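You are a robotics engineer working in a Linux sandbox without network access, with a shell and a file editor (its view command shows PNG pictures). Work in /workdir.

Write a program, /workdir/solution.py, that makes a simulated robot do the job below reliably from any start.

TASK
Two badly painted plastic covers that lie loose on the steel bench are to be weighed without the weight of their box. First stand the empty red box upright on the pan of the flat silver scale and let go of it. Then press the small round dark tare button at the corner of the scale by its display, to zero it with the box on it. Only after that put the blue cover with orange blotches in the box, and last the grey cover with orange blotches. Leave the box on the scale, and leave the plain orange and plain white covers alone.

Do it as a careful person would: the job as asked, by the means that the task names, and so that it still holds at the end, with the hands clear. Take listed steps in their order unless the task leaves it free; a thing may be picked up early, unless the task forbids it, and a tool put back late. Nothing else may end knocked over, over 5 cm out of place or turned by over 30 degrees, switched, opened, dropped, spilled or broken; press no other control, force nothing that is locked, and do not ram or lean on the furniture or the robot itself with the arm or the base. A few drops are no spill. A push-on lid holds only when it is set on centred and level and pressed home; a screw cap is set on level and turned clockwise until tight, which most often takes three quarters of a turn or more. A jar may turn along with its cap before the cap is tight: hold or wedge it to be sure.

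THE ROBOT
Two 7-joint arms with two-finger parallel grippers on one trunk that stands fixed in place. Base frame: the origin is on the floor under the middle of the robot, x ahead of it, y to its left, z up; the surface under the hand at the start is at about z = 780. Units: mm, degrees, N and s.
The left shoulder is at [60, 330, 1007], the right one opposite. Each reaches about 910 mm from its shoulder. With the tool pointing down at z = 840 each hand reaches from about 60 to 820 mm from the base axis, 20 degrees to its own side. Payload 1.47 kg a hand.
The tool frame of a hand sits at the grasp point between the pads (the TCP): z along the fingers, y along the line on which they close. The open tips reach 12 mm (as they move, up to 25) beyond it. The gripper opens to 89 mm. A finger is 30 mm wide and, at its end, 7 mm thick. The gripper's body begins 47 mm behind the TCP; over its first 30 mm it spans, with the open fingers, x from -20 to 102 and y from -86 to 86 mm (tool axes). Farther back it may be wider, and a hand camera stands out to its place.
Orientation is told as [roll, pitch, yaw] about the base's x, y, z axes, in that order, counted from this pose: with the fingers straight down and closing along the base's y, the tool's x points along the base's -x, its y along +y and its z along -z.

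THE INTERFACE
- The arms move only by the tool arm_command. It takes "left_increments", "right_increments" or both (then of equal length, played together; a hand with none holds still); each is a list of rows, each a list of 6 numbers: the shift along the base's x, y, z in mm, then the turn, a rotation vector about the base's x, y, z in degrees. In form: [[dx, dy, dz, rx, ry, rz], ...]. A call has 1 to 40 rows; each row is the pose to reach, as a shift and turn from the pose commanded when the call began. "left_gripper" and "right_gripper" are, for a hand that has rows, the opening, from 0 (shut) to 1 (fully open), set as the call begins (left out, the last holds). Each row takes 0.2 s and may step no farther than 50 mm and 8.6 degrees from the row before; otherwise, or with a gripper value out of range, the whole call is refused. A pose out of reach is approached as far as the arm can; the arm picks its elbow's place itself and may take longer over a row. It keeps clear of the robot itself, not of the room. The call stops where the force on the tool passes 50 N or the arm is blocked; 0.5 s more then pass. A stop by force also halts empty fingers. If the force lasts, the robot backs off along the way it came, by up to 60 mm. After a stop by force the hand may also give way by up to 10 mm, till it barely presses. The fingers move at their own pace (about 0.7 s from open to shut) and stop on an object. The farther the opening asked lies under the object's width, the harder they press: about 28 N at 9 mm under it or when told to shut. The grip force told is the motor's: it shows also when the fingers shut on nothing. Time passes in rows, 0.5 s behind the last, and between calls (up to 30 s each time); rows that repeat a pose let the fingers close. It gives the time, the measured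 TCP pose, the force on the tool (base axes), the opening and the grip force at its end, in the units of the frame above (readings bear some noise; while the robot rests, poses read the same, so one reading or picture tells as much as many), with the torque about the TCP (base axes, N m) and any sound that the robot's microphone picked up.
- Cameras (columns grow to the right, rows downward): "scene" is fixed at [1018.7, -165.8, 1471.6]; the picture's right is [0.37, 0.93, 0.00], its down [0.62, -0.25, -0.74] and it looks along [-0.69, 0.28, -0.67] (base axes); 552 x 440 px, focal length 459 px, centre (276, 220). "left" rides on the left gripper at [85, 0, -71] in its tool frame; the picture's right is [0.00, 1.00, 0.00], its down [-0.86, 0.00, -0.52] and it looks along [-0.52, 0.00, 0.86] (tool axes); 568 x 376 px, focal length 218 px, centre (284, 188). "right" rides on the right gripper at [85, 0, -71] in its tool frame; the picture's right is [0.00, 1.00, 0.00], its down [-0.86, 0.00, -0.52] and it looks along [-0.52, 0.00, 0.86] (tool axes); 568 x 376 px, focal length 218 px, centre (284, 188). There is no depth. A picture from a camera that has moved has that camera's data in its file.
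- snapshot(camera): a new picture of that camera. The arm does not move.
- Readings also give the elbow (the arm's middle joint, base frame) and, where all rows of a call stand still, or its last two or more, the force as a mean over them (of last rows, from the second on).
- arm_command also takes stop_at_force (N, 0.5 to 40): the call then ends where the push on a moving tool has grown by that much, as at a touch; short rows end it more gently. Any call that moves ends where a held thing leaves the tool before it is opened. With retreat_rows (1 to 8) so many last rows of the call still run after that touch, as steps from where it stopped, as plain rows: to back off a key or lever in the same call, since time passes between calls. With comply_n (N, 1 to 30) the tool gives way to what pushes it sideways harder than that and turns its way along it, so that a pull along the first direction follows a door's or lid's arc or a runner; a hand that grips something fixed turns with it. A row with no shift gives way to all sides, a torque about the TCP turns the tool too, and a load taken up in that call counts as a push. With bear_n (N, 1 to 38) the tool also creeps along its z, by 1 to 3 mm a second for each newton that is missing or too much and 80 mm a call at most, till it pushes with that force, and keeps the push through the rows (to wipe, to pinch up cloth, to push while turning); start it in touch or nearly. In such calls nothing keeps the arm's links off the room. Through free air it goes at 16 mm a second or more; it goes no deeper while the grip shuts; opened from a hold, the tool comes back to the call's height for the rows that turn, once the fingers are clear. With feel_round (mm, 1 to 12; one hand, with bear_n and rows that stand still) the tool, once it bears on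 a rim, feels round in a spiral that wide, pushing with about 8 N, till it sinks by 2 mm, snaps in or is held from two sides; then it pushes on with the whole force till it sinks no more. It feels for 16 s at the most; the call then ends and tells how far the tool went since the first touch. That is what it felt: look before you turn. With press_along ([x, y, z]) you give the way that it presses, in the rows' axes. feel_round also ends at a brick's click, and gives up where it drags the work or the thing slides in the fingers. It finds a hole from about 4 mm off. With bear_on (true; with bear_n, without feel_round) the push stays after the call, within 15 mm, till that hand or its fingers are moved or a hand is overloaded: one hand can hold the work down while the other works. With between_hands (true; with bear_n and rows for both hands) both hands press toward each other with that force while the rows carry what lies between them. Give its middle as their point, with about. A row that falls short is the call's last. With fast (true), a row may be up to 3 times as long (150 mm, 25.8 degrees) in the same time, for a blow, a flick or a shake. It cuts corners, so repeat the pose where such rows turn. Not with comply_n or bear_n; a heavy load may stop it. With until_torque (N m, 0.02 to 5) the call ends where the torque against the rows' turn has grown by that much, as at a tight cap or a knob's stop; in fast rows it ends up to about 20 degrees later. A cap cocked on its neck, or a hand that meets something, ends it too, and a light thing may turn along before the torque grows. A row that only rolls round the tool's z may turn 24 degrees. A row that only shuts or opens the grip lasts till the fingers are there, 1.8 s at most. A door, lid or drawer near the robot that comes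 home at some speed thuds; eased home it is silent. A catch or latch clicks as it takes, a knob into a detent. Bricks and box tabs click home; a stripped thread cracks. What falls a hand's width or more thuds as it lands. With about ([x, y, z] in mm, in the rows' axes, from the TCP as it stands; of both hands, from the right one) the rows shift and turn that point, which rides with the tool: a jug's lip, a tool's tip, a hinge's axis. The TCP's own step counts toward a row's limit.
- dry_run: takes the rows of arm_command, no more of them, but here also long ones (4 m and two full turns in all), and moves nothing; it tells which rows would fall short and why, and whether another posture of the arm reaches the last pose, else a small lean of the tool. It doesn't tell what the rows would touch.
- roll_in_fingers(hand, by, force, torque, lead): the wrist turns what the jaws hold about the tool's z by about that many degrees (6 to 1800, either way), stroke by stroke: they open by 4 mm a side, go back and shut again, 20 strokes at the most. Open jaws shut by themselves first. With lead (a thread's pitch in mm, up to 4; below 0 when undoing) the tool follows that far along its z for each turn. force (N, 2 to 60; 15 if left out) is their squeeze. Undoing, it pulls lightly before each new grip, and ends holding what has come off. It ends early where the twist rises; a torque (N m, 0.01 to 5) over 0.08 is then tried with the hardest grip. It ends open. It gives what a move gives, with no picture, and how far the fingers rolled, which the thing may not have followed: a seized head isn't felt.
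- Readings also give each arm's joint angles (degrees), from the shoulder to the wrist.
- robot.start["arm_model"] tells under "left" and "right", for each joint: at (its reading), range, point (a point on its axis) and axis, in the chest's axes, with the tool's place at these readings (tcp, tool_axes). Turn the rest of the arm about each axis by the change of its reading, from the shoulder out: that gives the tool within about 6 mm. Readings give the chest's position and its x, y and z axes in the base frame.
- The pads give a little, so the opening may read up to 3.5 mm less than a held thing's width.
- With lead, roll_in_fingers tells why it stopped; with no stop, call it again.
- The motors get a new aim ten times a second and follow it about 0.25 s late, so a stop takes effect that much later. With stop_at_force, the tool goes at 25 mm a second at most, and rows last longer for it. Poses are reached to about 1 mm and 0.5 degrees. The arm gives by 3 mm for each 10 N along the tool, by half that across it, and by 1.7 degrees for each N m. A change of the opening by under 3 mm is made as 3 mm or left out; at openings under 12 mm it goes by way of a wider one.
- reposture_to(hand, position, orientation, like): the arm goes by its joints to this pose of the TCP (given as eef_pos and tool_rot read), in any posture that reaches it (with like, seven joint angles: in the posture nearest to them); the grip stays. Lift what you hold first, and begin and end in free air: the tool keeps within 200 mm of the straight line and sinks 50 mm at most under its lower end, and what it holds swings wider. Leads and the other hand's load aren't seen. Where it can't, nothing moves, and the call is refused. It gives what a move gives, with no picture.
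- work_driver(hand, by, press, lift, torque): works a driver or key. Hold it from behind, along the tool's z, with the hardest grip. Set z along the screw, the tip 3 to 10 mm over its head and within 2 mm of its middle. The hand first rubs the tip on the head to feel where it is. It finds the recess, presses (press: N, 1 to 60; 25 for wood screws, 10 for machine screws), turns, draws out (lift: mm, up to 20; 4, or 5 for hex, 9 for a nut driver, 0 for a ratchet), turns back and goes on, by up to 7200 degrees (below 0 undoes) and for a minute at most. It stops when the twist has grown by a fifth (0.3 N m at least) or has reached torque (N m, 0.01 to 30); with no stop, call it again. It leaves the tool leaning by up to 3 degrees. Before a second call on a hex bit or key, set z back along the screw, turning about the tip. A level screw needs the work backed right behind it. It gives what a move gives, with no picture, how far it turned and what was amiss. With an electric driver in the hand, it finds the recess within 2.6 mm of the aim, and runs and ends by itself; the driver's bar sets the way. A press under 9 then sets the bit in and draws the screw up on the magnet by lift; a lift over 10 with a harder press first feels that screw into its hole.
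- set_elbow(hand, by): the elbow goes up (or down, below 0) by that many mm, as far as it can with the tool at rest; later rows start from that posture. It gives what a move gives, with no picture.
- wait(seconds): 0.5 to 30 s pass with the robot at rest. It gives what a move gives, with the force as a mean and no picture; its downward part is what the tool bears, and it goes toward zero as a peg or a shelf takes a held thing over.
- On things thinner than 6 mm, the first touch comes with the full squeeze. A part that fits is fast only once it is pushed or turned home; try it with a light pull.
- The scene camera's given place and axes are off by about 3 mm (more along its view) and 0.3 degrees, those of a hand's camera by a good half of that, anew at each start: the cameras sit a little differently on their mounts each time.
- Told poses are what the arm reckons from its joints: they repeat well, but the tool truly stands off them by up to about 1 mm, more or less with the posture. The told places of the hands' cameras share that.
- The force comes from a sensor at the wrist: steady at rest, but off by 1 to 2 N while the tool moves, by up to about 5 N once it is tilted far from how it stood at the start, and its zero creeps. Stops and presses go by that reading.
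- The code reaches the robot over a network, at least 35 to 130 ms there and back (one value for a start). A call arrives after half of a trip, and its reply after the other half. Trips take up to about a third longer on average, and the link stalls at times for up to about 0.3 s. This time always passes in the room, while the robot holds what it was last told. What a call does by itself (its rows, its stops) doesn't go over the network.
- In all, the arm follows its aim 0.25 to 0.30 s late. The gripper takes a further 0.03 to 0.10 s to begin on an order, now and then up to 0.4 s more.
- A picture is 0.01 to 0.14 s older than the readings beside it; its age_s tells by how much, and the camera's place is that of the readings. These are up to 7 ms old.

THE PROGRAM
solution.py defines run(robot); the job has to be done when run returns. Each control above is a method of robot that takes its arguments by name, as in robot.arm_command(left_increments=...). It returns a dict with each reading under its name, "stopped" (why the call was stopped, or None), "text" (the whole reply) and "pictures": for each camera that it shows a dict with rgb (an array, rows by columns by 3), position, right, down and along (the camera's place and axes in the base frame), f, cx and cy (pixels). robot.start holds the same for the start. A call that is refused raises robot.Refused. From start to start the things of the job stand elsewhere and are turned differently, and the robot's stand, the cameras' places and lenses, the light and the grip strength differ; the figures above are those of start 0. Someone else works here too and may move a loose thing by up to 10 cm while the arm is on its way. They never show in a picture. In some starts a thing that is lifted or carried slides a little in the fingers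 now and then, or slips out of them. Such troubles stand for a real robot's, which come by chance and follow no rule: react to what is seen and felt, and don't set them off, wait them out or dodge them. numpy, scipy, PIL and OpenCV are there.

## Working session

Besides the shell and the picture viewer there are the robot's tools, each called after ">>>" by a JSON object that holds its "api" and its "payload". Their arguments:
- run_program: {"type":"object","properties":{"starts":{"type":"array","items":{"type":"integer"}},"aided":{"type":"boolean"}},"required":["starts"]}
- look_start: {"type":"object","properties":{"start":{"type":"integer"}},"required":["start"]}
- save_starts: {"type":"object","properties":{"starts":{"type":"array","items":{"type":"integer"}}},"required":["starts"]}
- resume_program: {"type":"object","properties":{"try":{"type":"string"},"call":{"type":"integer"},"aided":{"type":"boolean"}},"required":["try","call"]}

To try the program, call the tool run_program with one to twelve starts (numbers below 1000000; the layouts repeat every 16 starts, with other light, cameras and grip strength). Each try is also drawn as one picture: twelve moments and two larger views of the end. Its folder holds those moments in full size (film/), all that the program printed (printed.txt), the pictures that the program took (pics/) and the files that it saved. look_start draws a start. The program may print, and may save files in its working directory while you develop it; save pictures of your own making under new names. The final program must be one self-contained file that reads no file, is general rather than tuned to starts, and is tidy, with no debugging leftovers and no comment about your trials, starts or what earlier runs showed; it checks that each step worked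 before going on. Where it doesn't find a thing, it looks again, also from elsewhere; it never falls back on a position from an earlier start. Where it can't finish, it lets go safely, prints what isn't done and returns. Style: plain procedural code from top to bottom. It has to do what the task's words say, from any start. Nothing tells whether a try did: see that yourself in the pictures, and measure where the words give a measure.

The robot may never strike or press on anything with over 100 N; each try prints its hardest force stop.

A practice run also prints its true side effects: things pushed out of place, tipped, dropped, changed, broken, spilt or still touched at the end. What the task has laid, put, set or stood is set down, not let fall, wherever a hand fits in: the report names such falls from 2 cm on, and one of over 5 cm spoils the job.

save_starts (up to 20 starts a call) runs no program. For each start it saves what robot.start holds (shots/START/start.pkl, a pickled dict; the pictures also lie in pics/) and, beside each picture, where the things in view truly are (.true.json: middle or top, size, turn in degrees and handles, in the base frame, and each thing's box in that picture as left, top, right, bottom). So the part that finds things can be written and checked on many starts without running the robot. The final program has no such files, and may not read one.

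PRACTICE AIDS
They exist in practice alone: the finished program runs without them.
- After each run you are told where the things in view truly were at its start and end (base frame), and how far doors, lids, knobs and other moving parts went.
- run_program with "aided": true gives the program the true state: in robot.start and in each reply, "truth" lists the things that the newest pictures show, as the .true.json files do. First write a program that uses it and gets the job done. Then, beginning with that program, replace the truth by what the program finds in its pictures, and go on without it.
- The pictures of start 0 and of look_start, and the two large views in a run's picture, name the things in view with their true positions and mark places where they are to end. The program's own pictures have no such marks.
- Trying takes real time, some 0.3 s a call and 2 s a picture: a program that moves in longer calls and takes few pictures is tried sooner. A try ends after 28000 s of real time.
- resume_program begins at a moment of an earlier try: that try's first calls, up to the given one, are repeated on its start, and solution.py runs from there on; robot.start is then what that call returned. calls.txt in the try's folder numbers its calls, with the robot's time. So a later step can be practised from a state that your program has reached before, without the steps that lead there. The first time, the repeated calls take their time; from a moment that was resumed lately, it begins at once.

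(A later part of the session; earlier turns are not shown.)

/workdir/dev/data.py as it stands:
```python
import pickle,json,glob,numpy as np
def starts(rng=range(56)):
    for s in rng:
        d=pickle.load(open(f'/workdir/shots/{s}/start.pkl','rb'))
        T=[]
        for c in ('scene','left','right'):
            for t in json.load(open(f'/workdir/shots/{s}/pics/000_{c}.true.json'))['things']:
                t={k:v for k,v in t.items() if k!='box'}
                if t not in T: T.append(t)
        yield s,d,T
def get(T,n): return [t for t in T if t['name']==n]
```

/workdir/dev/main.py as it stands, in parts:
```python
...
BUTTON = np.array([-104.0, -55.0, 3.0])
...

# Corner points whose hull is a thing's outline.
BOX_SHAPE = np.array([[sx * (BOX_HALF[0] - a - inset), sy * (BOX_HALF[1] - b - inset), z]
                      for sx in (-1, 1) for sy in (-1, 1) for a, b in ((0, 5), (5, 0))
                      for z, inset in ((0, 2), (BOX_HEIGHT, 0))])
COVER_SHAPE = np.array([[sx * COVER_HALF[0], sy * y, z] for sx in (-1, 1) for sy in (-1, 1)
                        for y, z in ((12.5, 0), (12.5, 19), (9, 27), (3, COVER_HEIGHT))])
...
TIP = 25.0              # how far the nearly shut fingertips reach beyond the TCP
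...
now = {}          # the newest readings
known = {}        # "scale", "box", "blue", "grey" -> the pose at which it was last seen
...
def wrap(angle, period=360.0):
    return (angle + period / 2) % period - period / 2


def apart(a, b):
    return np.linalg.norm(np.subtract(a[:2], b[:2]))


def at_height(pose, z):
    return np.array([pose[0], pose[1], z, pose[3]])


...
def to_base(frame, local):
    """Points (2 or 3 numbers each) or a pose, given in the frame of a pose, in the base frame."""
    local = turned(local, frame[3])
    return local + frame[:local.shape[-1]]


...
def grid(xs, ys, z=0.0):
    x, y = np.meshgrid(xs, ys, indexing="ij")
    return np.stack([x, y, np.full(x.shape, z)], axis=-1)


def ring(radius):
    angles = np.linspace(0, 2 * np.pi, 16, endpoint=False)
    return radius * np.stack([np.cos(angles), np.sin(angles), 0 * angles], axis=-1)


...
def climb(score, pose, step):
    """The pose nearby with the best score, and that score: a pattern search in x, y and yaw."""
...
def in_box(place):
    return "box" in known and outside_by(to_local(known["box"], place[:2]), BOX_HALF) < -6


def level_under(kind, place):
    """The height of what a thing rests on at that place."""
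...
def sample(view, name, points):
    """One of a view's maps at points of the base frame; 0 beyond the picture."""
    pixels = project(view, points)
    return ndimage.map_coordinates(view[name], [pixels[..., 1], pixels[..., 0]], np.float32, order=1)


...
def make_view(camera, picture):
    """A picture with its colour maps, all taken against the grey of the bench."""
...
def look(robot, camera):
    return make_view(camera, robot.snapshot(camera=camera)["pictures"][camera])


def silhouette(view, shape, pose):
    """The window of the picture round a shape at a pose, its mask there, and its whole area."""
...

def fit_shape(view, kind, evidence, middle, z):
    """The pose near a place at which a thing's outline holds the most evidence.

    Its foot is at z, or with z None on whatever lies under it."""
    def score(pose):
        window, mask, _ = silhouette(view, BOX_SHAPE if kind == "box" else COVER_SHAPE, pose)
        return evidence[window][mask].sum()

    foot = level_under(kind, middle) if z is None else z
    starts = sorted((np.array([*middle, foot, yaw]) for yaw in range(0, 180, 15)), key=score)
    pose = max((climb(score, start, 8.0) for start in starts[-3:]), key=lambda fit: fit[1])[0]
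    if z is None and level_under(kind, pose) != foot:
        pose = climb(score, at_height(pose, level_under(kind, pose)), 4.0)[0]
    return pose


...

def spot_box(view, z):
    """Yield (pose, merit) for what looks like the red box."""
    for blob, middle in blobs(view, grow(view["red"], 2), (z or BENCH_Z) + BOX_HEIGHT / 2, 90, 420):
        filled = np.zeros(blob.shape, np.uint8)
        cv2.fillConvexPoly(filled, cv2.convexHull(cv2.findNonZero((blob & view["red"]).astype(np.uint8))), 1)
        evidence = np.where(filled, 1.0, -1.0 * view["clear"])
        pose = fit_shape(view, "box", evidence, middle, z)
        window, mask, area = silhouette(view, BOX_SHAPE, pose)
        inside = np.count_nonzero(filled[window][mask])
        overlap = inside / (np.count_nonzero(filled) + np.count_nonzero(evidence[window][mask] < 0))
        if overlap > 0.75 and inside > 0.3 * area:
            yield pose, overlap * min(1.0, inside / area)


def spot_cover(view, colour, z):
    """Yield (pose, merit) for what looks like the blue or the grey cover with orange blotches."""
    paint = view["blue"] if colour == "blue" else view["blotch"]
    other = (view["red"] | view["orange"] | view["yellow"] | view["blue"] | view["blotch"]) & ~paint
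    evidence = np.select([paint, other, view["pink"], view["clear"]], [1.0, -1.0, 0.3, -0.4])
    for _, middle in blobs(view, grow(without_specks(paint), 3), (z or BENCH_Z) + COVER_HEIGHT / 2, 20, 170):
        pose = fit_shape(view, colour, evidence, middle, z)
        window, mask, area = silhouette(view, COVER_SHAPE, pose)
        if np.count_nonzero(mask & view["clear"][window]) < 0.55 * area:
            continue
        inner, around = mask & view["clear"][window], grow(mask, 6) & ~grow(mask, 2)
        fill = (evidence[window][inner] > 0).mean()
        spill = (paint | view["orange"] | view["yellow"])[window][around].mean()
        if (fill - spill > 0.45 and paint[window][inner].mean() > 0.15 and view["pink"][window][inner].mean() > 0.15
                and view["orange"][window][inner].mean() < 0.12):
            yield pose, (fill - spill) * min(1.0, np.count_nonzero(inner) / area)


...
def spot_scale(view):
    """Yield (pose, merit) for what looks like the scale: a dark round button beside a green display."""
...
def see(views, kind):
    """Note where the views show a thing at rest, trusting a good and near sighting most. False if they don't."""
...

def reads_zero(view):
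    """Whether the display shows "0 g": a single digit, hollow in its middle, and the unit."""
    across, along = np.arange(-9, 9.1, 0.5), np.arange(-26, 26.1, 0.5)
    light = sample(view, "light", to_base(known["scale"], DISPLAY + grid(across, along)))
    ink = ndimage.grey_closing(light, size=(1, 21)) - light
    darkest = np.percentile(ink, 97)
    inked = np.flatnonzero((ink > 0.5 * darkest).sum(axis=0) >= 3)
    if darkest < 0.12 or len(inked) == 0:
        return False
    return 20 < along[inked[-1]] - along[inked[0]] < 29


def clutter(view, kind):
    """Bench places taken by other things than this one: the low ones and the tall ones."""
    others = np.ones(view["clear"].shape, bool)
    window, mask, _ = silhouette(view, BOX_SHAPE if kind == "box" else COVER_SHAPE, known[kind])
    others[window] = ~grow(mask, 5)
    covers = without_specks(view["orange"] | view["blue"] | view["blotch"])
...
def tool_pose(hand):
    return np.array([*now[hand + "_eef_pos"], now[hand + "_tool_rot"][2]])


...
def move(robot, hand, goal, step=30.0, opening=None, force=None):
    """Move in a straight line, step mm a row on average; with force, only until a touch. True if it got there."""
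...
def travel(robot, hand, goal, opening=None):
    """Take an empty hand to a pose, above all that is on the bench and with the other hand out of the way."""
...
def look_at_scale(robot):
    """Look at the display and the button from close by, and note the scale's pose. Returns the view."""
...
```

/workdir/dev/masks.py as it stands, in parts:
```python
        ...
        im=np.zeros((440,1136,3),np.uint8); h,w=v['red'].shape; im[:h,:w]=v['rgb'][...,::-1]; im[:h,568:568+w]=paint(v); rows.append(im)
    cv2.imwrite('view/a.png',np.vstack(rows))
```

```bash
        if not travel(robot, hand, hover, opening):
            failed.append(tool)
            return None
        view = look(robot, hand)
        if not see([view], kind):
            return None
        low, tall = clutter(view, kind)
    else:
        return None

    move(robot, hand, at_height(tool, hover[2] - 12), opening=opening)
    if not move(robot, hand, tool, step=4, force=4):
        short = tool_pose(hand)[2] - tool[2]
        if short > 8:
            failed.append(tool)
            return None
        move(robot, hand, at_height(tool_pose(hand), tool[2] + short + 3))
    expected = known[kind]
    if (not see([look(robot, hand)], kind) or apart(known[kind], expected) > 12
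            or abs(wrap(known[kind][3] - expected[3], 180)) > 15):
        failed.append(tool)
        return None
    set_fingers(robot, hand, 0 if kind == "box" else 14)
    if not holds(hand, kind):
        failed.append(tool)
        set_fingers(robot, hand, opening)
        return None
    return np.array([*grip[:2], tool_pose(hand)[2] - expected[2], grip[3]]), tall


def held_pose(hand, grip):
    """The pose of the thing that a hand holds with this grip."""
    yaw = tool_pose(hand)[3] - grip[3]
    return np.array([*(tool_pose(hand)[:3] - turned(grip[:3], yaw)), yaw])


def carry(robot, hand, kind, grip, poses):
    """Take a held thing through poses. False if it is lost or held up on the way."""
    return all(move(robot, hand, to_base(pose, grip), step=18) and holds(hand, kind) for pose in poses)


def grip_as_seen(view, hand, kind, grip):
    """The grip, corrected by how far the held thing has slid along the fingers' pads."""
    held = held_pose(hand, grip)
    slides = [to_local(held, pose) for pose, _ in spot(view, kind, held[2])]
    slides = [slide for slide in slides if np.linalg.norm(slide[:2]) < 35 and abs(wrap(slide[3], 180)) < 15]
    if not slides:
        return grip
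    along = turned([1.0, 0, 0, 0], grip[3])
    return grip - along * (slides[0] @ along)


def let_go(robot, hand, kind, floor):
    """Lower a held thing until it rests, at the TCP height floor at the latest, open the fingers and rise."""
    if holds(hand, kind):
        for force in (2.5, 4.0):
            if not holds(hand, kind) or move(robot, hand, at_height(tool_pose(hand), floor), step=2.5, force=force):
                break
    set_fingers(robot, hand, 26 if kind == "box" else max(now[hand + "_grip_width"], 25) + 13)
    rise(robot, hand, max(SAFE_Z, tool_pose(hand)[2] + 70))


def put_down_here(robot, hand, kind):
    """End a carry that failed: set down what the hand may still hold, and get clear."""
    known[kind] = at_height(tool_pose(hand), BENCH_Z) if kind not in known else known[kind]
    if holds(hand, kind):
        let_go(robot, hand, kind, BENCH_Z + TIP)
    rise(robot, hand, SAFE_Z + 50)


def free_place(robot, kind):
    """A bare place on the bench for a thing, well within the reach of both hands."""
    places = grid(np.arange(200, 620, 5.0), np.arange(-300, 300, 5.0), BENCH_Z)
    bare = np.zeros(places.shape[:2], bool)
    for lookout in ((400, 60, 1060, 20), (330, -20, 1060, 0)):
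        travel(robot, "left", np.array(lookout, float), FULL_OPENING)
        bare |= sample(look(robot, "left"), "bare", places) > 0.5
        bare &= outside_by(to_local(known["scale"], places[..., :2]) - SCALE_MIDDLE, SCALE_HALF) > 0
        room = 5 * ndimage.distance_transform_edt(np.pad(~without_specks(~bare), 1))[1:-1, 1:-1]
        for hand in PARK:
            room[np.linalg.norm(places[..., :2] - shoulder(hand), axis=-1) > REACH - 110] = 0
        need = np.linalg.norm(BOX_HALF if kind == "box" else COVER_HALF) + 8
        if room.max() > need:
            merit = np.minimum(room, need + 45) - np.linalg.norm(places[..., :2] - known[kind][:2], axis=-1) / 20
            return places[np.unravel_index(np.where(room > need, merit, -99).argmax(), room.shape)]
    raise RuntimeError(f"there is no free place to pass the {NAMES[kind]} over")


def passes_near(points, start, end, radius):
    line = np.linspace(start[:2], end[:2], 30)
    return bool(len(points)) and np.linalg.norm(points[:, None] - line, axis=-1).min() < radius


def bring_over(robot, kind, failed):
    """Move a thing with the left hand to where the right one reaches it."""
    place = free_place(robot, kind)
    picked = pick_up(robot, "left", kind, failed)
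    if picked is None:
        return
    grip, tall = picked
    start = held_pose("left", grip)
    end = np.array([*place, start[3]])
    twist = wrist_now("left") + bearing("left", tool_pose("left")) - bearing("left", to_base(end, grip))
    end[3] += np.clip(twist, -140, 140) - twist
    z = max(BENCH_Z + CARRY, start[2] + 20)
    if passes_near(tall, start, end, 40):
        z = PAN_Z + BOX_HEIGHT + 20
    if carry(robot, "left", kind, grip, [at_height(start, z), at_height(end, z), at_height(end, BENCH_Z + 22)]):
        let_go(robot, "left", kind, BENCH_Z + grip[2] - 8)
        known[kind] = end
    else:
        put_down_here(robot, "left", kind)


# ---------------------------------------------------------------- the steps of the job

def look_at_scale(robot):
    """Look at the display and the button from close by, and note the scale's pose. Returns the view."""
    for lookout in ([-115, -25, 135, -20], [-104, -40, 110, -90], [-70, 0, 170, -45], [-115, -25, 135, -20]):
        travel(robot, "right", to_base(known["scale"], lookout), FULL_OPENING)
        view = look(robot, "right")
        if see([view], "scale"):
            return view
        find(robot, "scale")
    raise RuntimeError("the scale's button can't be made out")


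def look_in_box(robot):
    """Look into the box from above, and note its pose. Returns the view."""
    for _ in range(3):
        place = known["box"][:2]
        hand = "right" if apart(place, shoulder("right")) < REACH - 30 else "left"
        yaw = bearing(hand, place) - (35 if hand == "right" else -35)
        travel(robot, hand, np.array([*place, PAN_Z + 165, yaw]), FULL_OPENING)
        view = look(robot, hand)
        if see([view], "box") and apart(known["box"], place) < 40:
            return view
        find(robot, "box", hand)
    raise RuntimeError("the red box can't be made out")


def box_stands_on_pan():
    box = to_local(known["scale"], known["box"])
    return np.linalg.norm(box[:2]) < 12 and abs(wrap(box[3] - 90, 180)) < 10


def carry_box_to_pan(robot, grip):
    """Take the held box out to the front, turn it there, bring it over the pan and set it down."""
    scale, start = known["scale"], held_pose("right", grip)
    z = max(BENCH_Z + CARRY, start[2] + 20)
    end = box_on_pan(grip)
    u, v = to_local(scale, start[:2])
    way = [start, end]
    if apart(start, end) > 60 or abs(wrap(end[3] - start[3])) > 25:
        way[1:1] = [np.array([*to_base(scale, [min(u, -90), v]), z, start[3]]),
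                    np.array([*to_base(scale, [-90, 0.4 * v]), z, end[3]])]
    if not carry(robot, "right", "box", grip, [at_height(pose, z) for pose in way]):
        return put_down_here(robot, "right", "box")
    view = look(robot, "right")
    see([view], "scale")
    grip = grip_as_seen(view, "right", "box", grip)
    end = box_on_pan(grip)
    if not carry(robot, "right", "box", grip, [at_height(end, z)]):
        return put_down_here(robot, "right", "box")
    let_go(robot, "right", "box", PAN_Z + grip[2] - 8)
    known["box"] = end


def stand_box_on_scale(robot):
    failed = []
    for _ in range(TRIES):
        if apart(known["box"], known["scale"]) < 40:
            look_in_box(robot)
            if box_stands_on_pan():
                return
        hand = hand_for("box")
        if hand == "left":
            bring_over(robot, "box", failed)
        else:
            picked = pick_up(robot, hand, "box", failed)
            if picked is not None:
                carry_box_to_pan(robot, picked[0])
        rise(robot, hand)
        find(robot, "box", hand)
    raise RuntimeError("the red box doesn't come to stand on the pan")


def tare(robot):
    """Press the tare button with shut fingers, harder each time, until the display shows zero."""
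    for force in (6, 10, 16, 25, 38):
        look_at_scale(robot)
        button = to_base(known["scale"], [*BUTTON + [0, 0, TIP], -25])
        travel(robot, "right", at_height(button, SAFE_Z), 0)
        if see([look(robot, "right")], "scale"):
            button = to_base(known["scale"], [*BUTTON + [0, 0, TIP], -25])
        if move(robot, "right", at_height(button, SAFE_Z)) and move(robot, "right", at_height(button, button[2] + 8),
                                                                     step=4, force=4):
            move(robot, "right", at_height(button, button[2] - 6 - 0.4 * force), step=1, force=force)
        rise(robot, "right")
        for _ in range(3):
            now.update(robot.wait(seconds=1.5))
            if reads_zero(look_at_scale(robot)):
                return
    raise RuntimeError("the scale doesn't show zero")


def place_in_box(colour, grip, opening):
    """The pose in the box for the held cover that leaves it and the opening fingers room."""
    box, other = known["box"], known.get("grey" if colour == "blue" else "blue")
    tall = to_base(box, border(BOX_HALF - BOX_WALL))
    low = to_base(other, border(COVER_HALF + 2)) if other is not None and in_box(other) else np.zeros((0, 2))
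    frame = np.array([*box[:2], box[2] + BOX_FLOOR, box[3] - 90 + 180 * (abs(wrap(box[3] - 90)) > 90)])
    wish = np.array([0, -29 if colour == "blue" else 29, 0, -20])
    choices = []
    for x, y, _ in grid(np.arange(-24, 25, 6), np.arange(-47, 48, 6)).reshape(-1, 3):
        for yaw in range(-170, 11, 15):
            pose = to_base(frame, [x, y, 0, yaw - grip[3]])
            tool = to_base(pose, grip)
            if in_reach("right", tool):
                room = min(finger_room(tool, opening, low, tall),
                           outside_by(to_local(pose, np.vstack([low, tall])), COVER_HALF).min())
                choices.append((min(room, 10) - (apart((x, y), wish) + abs(yaw - wish[3])) / 50, pose))
    return max(choices, key=lambda choice: choice[0])[1] if choices else None


def carry_cover_to_box(robot, colour, grip, tall):
    """Take the held cover low over the bench to the box, lift it over the rim and set it down inside."""
    opening = now["right_grip_width"] + 13
    start, end = held_pose("right", grip), place_in_box(colour, grip, opening)
    over = known["box"][2] + BOX_HEIGHT + 22
    if end is None:
        return put_down_here(robot, "right", colour)
    line = np.linspace(start[:2], end[:2], 60)
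    front = line[np.argmax(outside_by(to_local(known["box"], line), BOX_HALF) < 75)]
    way = [at_height(start, over), at_height(end, over)]
    if apart(front, start) > 30 and not passes_near(tall, start, front, 55):
        beside = np.array([*front, BENCH_Z + CARRY, end[3]])
        way[:1] = [at_height(start, beside[2]), beside, at_height(beside, over)]
    if not carry(robot, "right", colour, grip, way):
        return put_down_here(robot, "right", colour)
    view = look(robot, "right")
    grip = grip_as_seen(view, "right", colour, grip)
    see([view], "box")
    end = place_in_box(colour, grip, opening)
    if end is None or not carry(robot, "right", colour, grip, [at_height(end, over)]):
        return put_down_here(robot, "right", colour)
    let_go(robot, "right", colour, end[2] + grip[2] - 8)
    known[colour] = end


def lies_in_box(view, colour):
    return see([view], colour) and in_box(known[colour])


def put_cover_in_box(robot, colour):
    failed = []
    for _ in range(TRIES):
        if colour not in known:
            find(robot, colour)
        if in_box(known[colour]):
            if lies_in_box(look_in_box(robot), colour):
                return
            find(robot, colour)
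        hand = hand_for(colour)
        if hand == "left":
            bring_over(robot, colour, failed)
        else:
            picked = pick_up(robot, hand, colour, failed)
            if picked is not None:
                carry_cover_to_box(robot, colour, *picked)
        rise(robot, hand)
        find(robot, colour, hand)
    raise RuntimeError(f"the {NAMES[colour]} doesn't come to lie in the box")


def run(robot):
    for store in (now, known, bench_grey):
        store.clear()
    now.update(robot.start)
    to_do = ["stand the red box on the scale", "tare the scale", "put the blue cover in the box",
             "put the grey cover in the box"]
    try:
        views = [make_view(camera, picture) for camera, picture in robot.start["pictures"].items()]
        for kind in NAMES:
            see(views, kind)
        for kind in ("scale", "box"):
            if kind not in known:
                find(robot, kind)
        look_at_scale(robot)

        stand_box_on_scale(robot)
        print("done:", to_do.pop(0))
        tare(robot)
        print("done:", to_do.pop(0))
        put_cover_in_box(robot, "blue")
        print("done:", to_do.pop(0))
        put_cover_in_box(robot, "grey")
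        print("done:", to_do.pop(0))
    except (RuntimeError, robot.Refused) as trouble:
        print(f"Stopped: {trouble}. Not done: {'; '.join(to_do)}.")
    for hand in PARK:
        park(robot, hand)
E
cat > dev/log.py <<'E'


# ======== development logging (not part of the final program) ========
import pickle as _pk, functools as _ft, sys as _sys
_LOG = open("log.txt", "w")
_T = {"truth": None, "n": 0}
def _p(*a):
    print(f"[{now.get('time_s', 0):6.1f}]", *a, file=_LOG, flush=True)
def _f(x):
    if isinstance(x, np.ndarray): return np.round(x, 1).tolist() if x.size <= 6 else f"arr{x.shape}"
    if isinstance(x, dict): return "view"
    if isinstance(x, (list, tuple)): return [_f(y) for y in x] if len(x) < 5 else f"list{len(x)}"
    if isinstance(x, (float, np.floating)): return round(float(x), 1)
    return x
def _trace(name):
    fn = globals()[name]
    @_ft.wraps(fn)
    def w(*a, **k):
        _p(">", name, *[_f(x) for x in a if not hasattr(x, "arm_command")])
        r = fn(*a, **k)
        _p("<", name, _f(r))
        return r
    globals()[name] = w
for _n in "find pick_up let_go put_down_here free_place bring_over grip_as_seen reads_zero tare place_in_box".split():
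    if _n in globals(): _trace(_n)
_command = command
def command(robot, hand, rows, opening=None, **o):
    r = _command(robot, hand, rows, opening, **o)
    extra = [l for l in now["text"].split("\n") if not l.startswith(("left_", "right_", "chest", "time_s")) and "joints allow" not in l]
    _p("  cmd", hand, len(rows), _f(tool_pose(hand)), "w", now[hand + "_grip_width"], "Fz", now[hand + "_wrist_force"][2], "j7", now[hand + "_joint angles"][6], o or "", "!!" + " | ".join(extra)[:230] if extra else "")
    return r
def look(robot, camera):
    r = robot.snapshot(camera=camera)
    _T["truth"] = r.get("truth"); _T["n"] += 1
    who = _sys._getframe(1).f_code.co_name
    pic = dict(r["pictures"][camera])
    _pk.dump({"pic": pic, "camera": camera, "truth": r.get("truth"), "known": dict(known), "grey": dict(bench_grey), "who": who,
              "now": {k: v for k, v in now.items() if k not in ("pictures", "truth")}}, open(f"snap_{_T['n']:03d}_{who}_{camera}.pkl", "wb"))
    _p("  look", _T["n"], camera, who)
    return make_view(camera, pic)
_see = see
def see(views, kind):
    r = _see(views, kind)
    e = ""
    if r and _T["truth"]:
        nm = {"box": "red reject box", "scale": "parts scale pan"}.get(kind, "scrapped cover")
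        c = [t for t in _T["truth"] if t["name"] == nm]
        if c:
            t = min(c, key=lambda t: apart(t.get("centre", t.get("top")), known[kind])); p = t.get("centre", t.get("top"))
            e = f"err {apart(p, known[kind]):.1f} {wrap(known[kind][3] - t['yaw'] - 90 * (kind == 'scale'), 180):.1f} tilt {t.get('tilt')} z {t.get('foot_top_z')}"
    _p("  see", kind, _f(known[kind]) if r else "NOT SEEN", e)
    return r
E
cat > dev/build.sh <<'E'
cd /workdir
if [ "$1" = final ]; then cp dev/main.py solution.py; else cat dev/main.py dev/log.py > solution.py; fi
python3 -c "import ast;ast.parse(open('solution.py').read())"
E
sh dev/build.sh
cat > dev/t2.py <<'E'
import sys; sys.path.insert(0,'dev')
from data import *
import main as V
d0=pickle.load(open('shots/13/start.pkl','rb')); V.now.update(d0)
views=[V.make_view(c,p) for c,p in d0['pictures'].items()]
for k in V.NAMES: V.see(views,k)
print(V.known)
for f in sorted(glob.glob('runs/004_start13/snap*right.pkl')):
    d=pickle.load(open(f,'rb')); v=V.make_view('right',d['pic']); o=[]
    for k in V.NAMES:
        if V.see([v],k): o.append((k,np.round(V.known[k]).astype(int).tolist(),V.reads_zero(v) if k=='scale' else ''))
    print(f[22:-10],*o)
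E
python3 dev/t2.py
```

```text
{'scale': array([627.93719482, -89.37866211, 798.        ,   0.        ]), 'box': array([535.79678955, 138.09398804, 780.        , 159.        ]), 'blue': array([357.11046753, 129.58652344, 780.        , 137.        ]), 'grey': array([271.22404785,  97.24341888, 780.        ,  39.5       ])}
01_boxhigh ('box', [533, 139, 780, 159], '')
02_boxhover ('scale', [626, -94, 798, -1], np.False_) ('box', [533, 139, 780, 159], '')
03_boxdown ('box', [532, 138, 780, -20], '')
04_boxup ('scale', [627, -95, 798, -2], np.False_)
06_boxover ('scale', [625, -90, 798, 0], np.False_)
08_boxtouch ('scale', [626, -92, 798, 0], np.False_) ('box', [649, -105, 798, 134], '')
09_boxleft ('box', [627, -90, 798, 90], '')
10_scale ('scale', [627, -92, 798, 0], np.False_) ('box', [630, -93, 798, 90], '') ('grey', [540, -115, 798, 90], '')
11_buthover ('scale', [627, -91, 798, 0], np.False_) ('box', [651, -109, 798, 176], '')
12_butlow ('scale', [626, -91, 798, 0], np.False_)
14_butpress
15_butafter ('scale', [627, -91, 798, 0], np.False_) ('box', [651, -108, 798, 176], '')
16_scale2 ('scale', [627, -92, 798, 0], np.False_) ('box', [630, -93, 798, 90], '') ('grey', [540, -114, 798, 89], '')
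17_covhigh ('blue', [357, 123, 780, 139], '') ('grey', [266, 95, 780, 38], '')
18_covhover ('blue', [357, 123, 780, 139], '') ('grey', [268, 96, 780, 38], '')
19_covdown ('blue', [357, 122, 780, 138], '') ('grey', [265, 93, 780, 39], '')
20_covup ('scale', [629, -70, 798, 12], np.False_) ('grey', [267, 95, 780, 38], '')
21_covover ('scale', [626, -91, 798, 0], np.False_) ('box', [628, -92, 798, 90], '') ('blue', [806, -110, 780, 105], '')
23_covleft ('scale', [626, -90, 798, 0], np.True_) ('box', [627, -90, 798, 90], '') ('blue', [636, -120, 802, 180], '')
24_covhigh ('box', [655, -74, 798, -2], '') ('grey', [271, 99, 780, 38], '')
25_covhover ('grey', [273, 101, 780, 39], '')
26_covdown ('grey', [272, 99, 780, 38], '')
27_covup ('grey', [325, 151, 780, 24], '')
28_covover ('box', [628, -92, 798, 90], '') ('blue', [633, -122, 802, 178], '') ('grey', [692, -56, 798, 166], '')
30_covleft ('box', [627, -92, 798, 90], '') ('blue', [633, -122, 802, 0], '') ('grey', [636, -60, 802, 0], '')
31_end ('scale', [627, -91, 798, 0], np.False_) ('box', [630, -93, 798, 90], '') ('blue', [655, -121, 802, -2], '') ('grey', [541, -115, 798, 88], '')
```

```bash
cd /workdir; cat > dev/t3.py <<'E'
import sys; sys.path.insert(0,'dev')
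from data import *
import main as V, cv2
from scipy import ndimage
d0=pickle.load(open('shots/13/start.pkl','rb')); V.now.update(d0)
views=[V.make_view(c,p) for c,p in d0['pictures'].items()]
for k in V.NAMES: V.see(views,k)
ims=[]
for f in sorted(glob.glob('runs/004_start13/snap*right.pkl')):
    d=pickle.load(open(f,'rb')); v=V.make_view('right',d['pic'])
    if V.see([v],'scale'):
        across, along = np.arange(-12, 12.1, 0.25), np.arange(-30, 30.1, 0.25)
        light = V.sample(v, "light", V.to_base(V.known["scale"], V.DISPLAY + V.grid(across, along)))[::-1,::-1]
        ink = ndimage.grey_closing(light, size=(1, 41)) - light
        ims.append(np.hstack([np.clip(150*np.exp(light),0,255),np.clip(ink*200,0,255)]).astype(np.uint8))
        cv2.putText(ims[-1],f[22:-10],(245,12),0,0.4,255)
while len(ims)%3: ims.append(ims[0]*0)
cv2.imwrite('view/a.png',np.vstack([np.hstack(ims[i:i+3]) for i in range(0,len(ims),3)]))
E
python3 dev/t3.py
```

```text
(no output)
```

View /workdir/view/a.png

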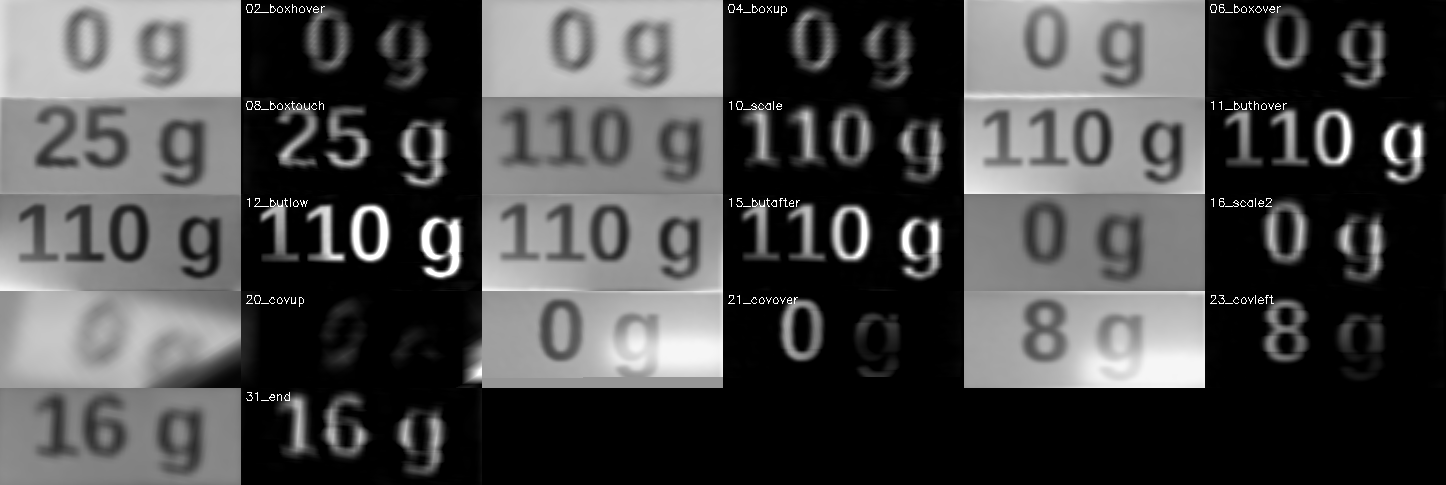

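```bash
cd /workdir; cat > dev/ed.py <<'E'
import re
P='/workdir/dev/main.py'
def sub(a,b):
    s=open(P).read(); assert s.count(a)==1,(s.count(a),a); open(P,'w').write(s.replace(a,b))
def fn(name,text):
    s=open(P).read(); m=re.search(r'^def '+name+r'\(.*?(?=^\S(?!ef '+name+r'\()|\Z)',s,re.S|re.M)
    i=s.index('def '+name+'('); m=re.search(r'\n\n\n(?=\S)',s[i:]); j=i+m.start() if m else len(s)
    new=text.strip('\n')
    open(P,'w').write(s[:i]+new+(s[j:] if m else '\n') if new else s[:i]+s[j+3:])
E
python3 - <<'E'
import sys; sys.path.insert(0,'dev')
from ed import *
fn('reads_zero','''
def reads_zero(view):
    """Whether the display shows zero: a ring, hollow in its middle, with no other sign before it."""
    def light_at(points):
        return sample(view, "light", to_base(known["scale"], ZERO + points))

    oval = ring(1.0) * [6.8, 4.0, 0]
    shift = min(grid(np.arange(-2, 2.1, 0.5), np.arange(-2, 2.1, 0.5)).reshape(-1, 3),
                key=lambda shift: light_at(oval + shift).mean())
    before = light_at(grid(np.arange(-5, 5.1), np.arange(8.5, 18)) + shift)
    stroke = light_at(oval + shift)
    contrast = light_at(oval * [1, 2.1, 1] + shift)[[3, 4, 5, 11, 12, 13]].mean() - stroke.mean()
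    hollow = light_at(shift[None])[0] - stroke[[4, 12]].mean()
    unevenness = (np.median(before) - before.min())
    DBG.append((contrast, hollow / contrast, unevenness / contrast, stroke.std() / contrast))
    return contrast > 0.1 and hollow > 0.15 * contrast and unevenness < 0.5 * contrast and stroke.std() < 0.45 * contrast
''')
sub('''
# Corner points whose''','''ZERO = np.array([-101.5, 8.5, 0.5])     # where a single digit stands on the display
DBG = []

# Corner points whose''')
sub('BOX_HALF) < -6','BOX_HALF) < -11')
fn('fit_shape','''
def fit_shape(view, kind, evidence, middle, z, guess):
    """The pose near a place at which a thing's outline holds the most evidence; in doubt, that near the guess.

    Its foot is at z, or with z None on whatever lies under it."""
    def score(pose):
        window, mask, _ = silhouette(view, BOX_SHAPE if kind == "box" else COVER_SHAPE, pose)
        return evidence[window][mask].sum()

    foot = level_under(kind, middle) if z is None else z
    starts = sorted((np.array([*middle, foot, yaw]) for yaw in range(0, 180, 15)), key=score)
    pose, best = max((climb(score, start, 8.0) for start in starts[-3:]), key=lambda fit: fit[1])
    if z is None and level_under(kind, pose) != foot:
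        pose, best = climb(score, at_height(pose, level_under(kind, pose)), 4.0)
    if guess is not None and apart(guess, middle) < (100 if kind == "box" else 30):
        near, value = climb(score, at_height(guess, level_under(kind, guess) if z is None else z), 4.0)
        if value > 0.98 * best and (z is not None or near[2] == level_under(kind, near)):
            return near
    return pose
''')
sub('def spot_box(view, z):','def spot_box(view, z, guess):')
sub('"box", evidence, middle, z)','"box", evidence, middle, z, guess)')
sub('if overlap > 0.75 and inside > 0.3 * area:','''expected = guess is not None and apart(guess, pose) < 20 and abs(wrap(guess[3] - pose[3], 180)) < 15
        if overlap > 0.75 and inside > (0.25 if expected else 0.7) * area:''')
sub('def spot_cover(view, colour, z):','def spot_cover(view, colour, z, guess):')
sub('colour, evidence, middle, z)','colour, evidence, middle, z, guess)')
sub('''        if (fill - spill > 0.45 and''','''        if z is None and not in_box(pose):
            spill += 0.7 * view["red"][window][around].mean()       # the label on the box's wall looks pink
        if (fill - spill > 0.45 and''')
fn('spot','''
def spot(view, kind, held=None):
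    """All sightings of a thing as (pose, merit): at rest, or in the hand at about the pose held."""
    if kind == "scale":
        return list(spot_scale(view))
    z, guess = (None, known.get(kind)) if held is None else (held[2], held)
    return list(spot_box(view, z, guess) if kind == "box" else spot_cover(view, kind, z, guess))
''')
sub('spot(view, kind, held[2])','spot(view, kind, held)')
fn('tare','''
def over_button(height, yaw=-25.0):
    """The tool's pose with the shut fingertips that high over the tare button."""
    return to_base(known["scale"], [*BUTTON + [0, 0, TIP + height], yaw])


def tare(robot):
    """Press the tare button with shut fingers, harder each time, until the display shows zero."""
    for force in (6, 10, 16, 25, 38):
        look_at_scale(robot)
        if not travel(robot, "right", over_button(70), 0) or not see([look(robot, "right")], "scale"):
            continue
        if move(robot, "right", over_button(70)) and move(robot, "right", over_button(8), step=4, force=4):
            move(robot, "right", over_button(-6 - 0.4 * force), step=1, force=force)
        move(robot, "right", at_height(tool_pose("right"), over_button(60)[2]))
        for yaw in (-25, -90, -55):
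            now.update(robot.wait(seconds=2.0))
            move(robot, "right", over_button(60, yaw))
            view = look(robot, "right")
            if see([view], "scale") and reads_zero(view):
                return
    raise RuntimeError("the scale doesn't show zero")
''')
E
sed -i 's/V.reads_zero(v) if k==.scale. else ..)/(bool(V.reads_zero(v)),np.round(V.DBG[-1],2).tolist()) if k=="scale" else "")/' dev/t2.py; python3 dev/t2.py; sh dev/build.sh
```

```text
{'scale': array([627.93719482, -89.37866211, 798.        ,   0.        ]), 'box': array([535.79678955, 138.09398804, 780.        , 159.        ]), 'blue': array([357.11046753, 129.58652344, 780.        , 137.        ]), 'grey': array([271.22404785,  97.24341888, 780.        ,  39.5       ])}
01_boxhigh ('box', [533, 139, 780, 159], '')
02_boxhover ('scale', [626, -94, 798, -1], (True, [0.5600000023841858, 1.0099999904632568, 0.05999999865889549, 0.1599999964237213])) ('box', [533, 139, 780, 159], '')
03_boxdown ('box', [532, 138, 780, 160], '')
04_boxup ('scale', [627, -95, 798, -2], (True, [0.6200000047683716, 0.9800000190734863, 0.03999999910593033, 0.2199999988079071]))
06_boxover ('scale', [625, -90, 798, 0], (True, [0.5400000214576721, 1.100000023841858, 0.07999999821186066, 0.30000001192092896]))
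08_boxtouch ('scale', [626, -92, 798, 0], (False, [0.09000000357627869, 5.320000171661377, 12.079999923706055, 3.309999942779541])) ('box', [649, -105, 798, 134], '')
09_boxleft ('box', [628, -90, 798, 90], '')
10_scale ('scale', [627, -92, 798, 0], (False, [0.3499999940395355, 0.7900000214576721, 2.2100000381469727, 0.7599999904632568])) ('box', [630, -93, 798, 90], '') ('grey', [540, -115, 798, 90], '')
11_buthover ('scale', [627, -91, 798, 0], (False, [0.3499999940395355, 0.8799999952316284, 2.309999942779541, 0.7799999713897705])) ('box', [631, -94, 798, 90], '')
12_butlow ('scale', [626, -91, 798, 0], (False, [0.5400000214576721, 0.7799999713897705, 1.809999942779541, 0.8399999737739563]))
14_butpress
15_butafter ('scale', [627, -91, 798, 0], (False, [0.4099999964237213, 1.2200000286102295, 2.119999885559082, 0.7099999785423279])) ('box', [631, -94, 798, 90], '')
16_scale2 ('scale', [627, -92, 798, 0], (True, [0.7699999809265137, 1.1200000047683716, 0.05000000074505806, 0.18000000715255737])) ('box', [630, -93, 798, 90], '') ('grey', [540, -115, 798, 88], '')
17_covhigh ('box', [633, -98, 798, 90], '') ('blue', [358, 123, 780, 140], '') ('grey', [266, 95, 780, 38], '')
18_covhover ('blue', [357, 123, 780, 139], '') ('grey', [268, 96, 780, 39], '')
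19_covdown ('blue', [357, 123, 780, 138], '') ('grey', [265, 93, 780, 39], '')
20_covup ('scale', [629, -70, 798, 12], (False, [0.1899999976158142, -0.03999999910593033, 0.5699999928474426, 0.4399999976158142])) ('grey', [268, 97, 780, 39], '')
21_covover ('scale', [626, -91, 798, 0], (True, [0.7599999904632568, 0.9399999976158142, 0.05000000074505806, 0.11999999731779099])) ('box', [628, -92, 798, 90], '') ('blue', [806, -110, 780, 105], '')
23_covleft ('scale', [626, -90, 798, 0], (False, [0.5899999737739563, -0.5600000023841858, 0.03999999910593033, 0.25999999046325684])) ('box', [627, -90, 798, 90], '') ('blue', [636, -120, 802, 180], '')
24_covhigh ('box', [633, -95, 798, 90], '') ('grey', [271, 99, 780, 38], '')
25_covhover ('grey', [273, 101, 780, 39], '')
26_covdown ('grey', [272, 99, 780, 38], '')
27_covup ('grey', [325, 151, 780, 24], '')
28_covover ('box', [628, -93, 798, 90], '') ('blue', [633, -122, 802, 178], '') ('grey', [692, -56, 798, 166], '')
30_covleft ('box', [628, -92, 798, 90], '') ('blue', [633, -122, 802, 180], '') ('grey', [636, -60, 802, 0], '')
31_end ('scale', [627, -91, 798, 0], (False, [0.25999999046325684, 2.5, 1.659999966621399, 1.0299999713897705])) ('box', [630, -93, 798, 90], '') ('blue', [655, -121, 802, -2], '') ('grey', [654, -57, 802, 2], '')
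```

```bash
cd /workdir; wc dev/main.py; cat dev/build.sh; cat dev/log.py
```

```text
  832  4810 38177 dev/main.py
cd /workdir
if [ "$1" = final ]; then cp dev/main.py solution.py; else cat dev/main.py dev/log.py > solution.py; fi
python3 -c "import ast;ast.parse(open('solution.py').read())"


# ======== development logging (not part of the final program) ========
import pickle as _pk, functools as _ft, sys as _sys
_LOG = open("log.txt", "w")
_T = {"truth": None, "n": 0}
def _p(*a):
    print(f"[{now.get('time_s', 0):6.1f}]", *a, file=_LOG, flush=True)
def _f(x):
    if isinstance(x, np.ndarray): return np.round(x, 1).tolist() if x.size <= 6 else f"arr{x.shape}"
    if isinstance(x, dict): return "view"
    if isinstance(x, (list, tuple)): return [_f(y) for y in x] if len(x) < 5 else f"list{len(x)}"
    if isinstance(x, (float, np.floating)): return round(float(x), 1)
    return x
def _trace(name):
    fn = globals()[name]
    @_ft.wraps(fn)
    def w(*a, **k):
        _p(">", name, *[_f(x) for x in a if not hasattr(x, "arm_command")])
        r = fn(*a, **k)
        _p("<", name, _f(r))
        return r
    globals()[name] = w
for _n in "find pick_up let_go put_down_here free_place bring_over grip_as_seen reads_zero tare place_in_box".split():
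    if _n in globals(): _trace(_n)
_command = command
def command(robot, hand, rows, opening=None, **o):
    r = _command(robot, hand, rows, opening, **o)
    extra = [l for l in now["text"].split("\n") if not l.startswith(("left_", "right_", "chest", "time_s")) and "joints allow" not in l]
    _p("  cmd", hand, len(rows), _f(tool_pose(hand)), "w", now[hand + "_grip_width"], "Fz", now[hand + "_wrist_force"][2], "j7", now[hand + "_joint angles"][6], o or "", "!!" + " | ".join(extra)[:230] if extra else "")
    return r
def look(robot, camera):
    r = robot.snapshot(camera=camera)
    _T["truth"] = r.get("truth"); _T["n"] += 1
    who = _sys._getframe(1).f_code.co_name
    pic = dict(r["pictures"][camera])
    _pk.dump({"pic": pic, "camera": camera, "truth": r.get("truth"), "known": dict(known), "grey": dict(bench_grey), "who": who,
              "now": {k: v for k, v in now.items() if k not in ("pictures", "truth")}}, open(f"snap_{_T['n']:03d}_{who}_{camera}.pkl", "wb"))
    _p("  look", _T["n"], camera, who)
    return make_view(camera, pic)
_see = see
def see(views, kind):
    r = _see(views, kind)
    e = ""
    if r and _T["truth"]:
        nm = {"box": "red reject box", "scale": "parts scale pan"}.get(kind, "scrapped cover")
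        c = [t for t in _T["truth"] if t["name"] == nm]
        if c:
            t = min(c, key=lambda t: apart(t.get("centre", t.get("top")), known[kind])); p = t.get("centre", t.get("top"))
            e = f"err {apart(p, known[kind]):.1f} {wrap(known[kind][3] - t['yaw'] - 90 * (kind == 'scale'), 180):.1f} tilt {t.get('tilt')} z {t.get('foot_top_z')}"
    _p("  see", kind, _f(known[kind]) if r else "NOT SEEN", e)
    return r
```

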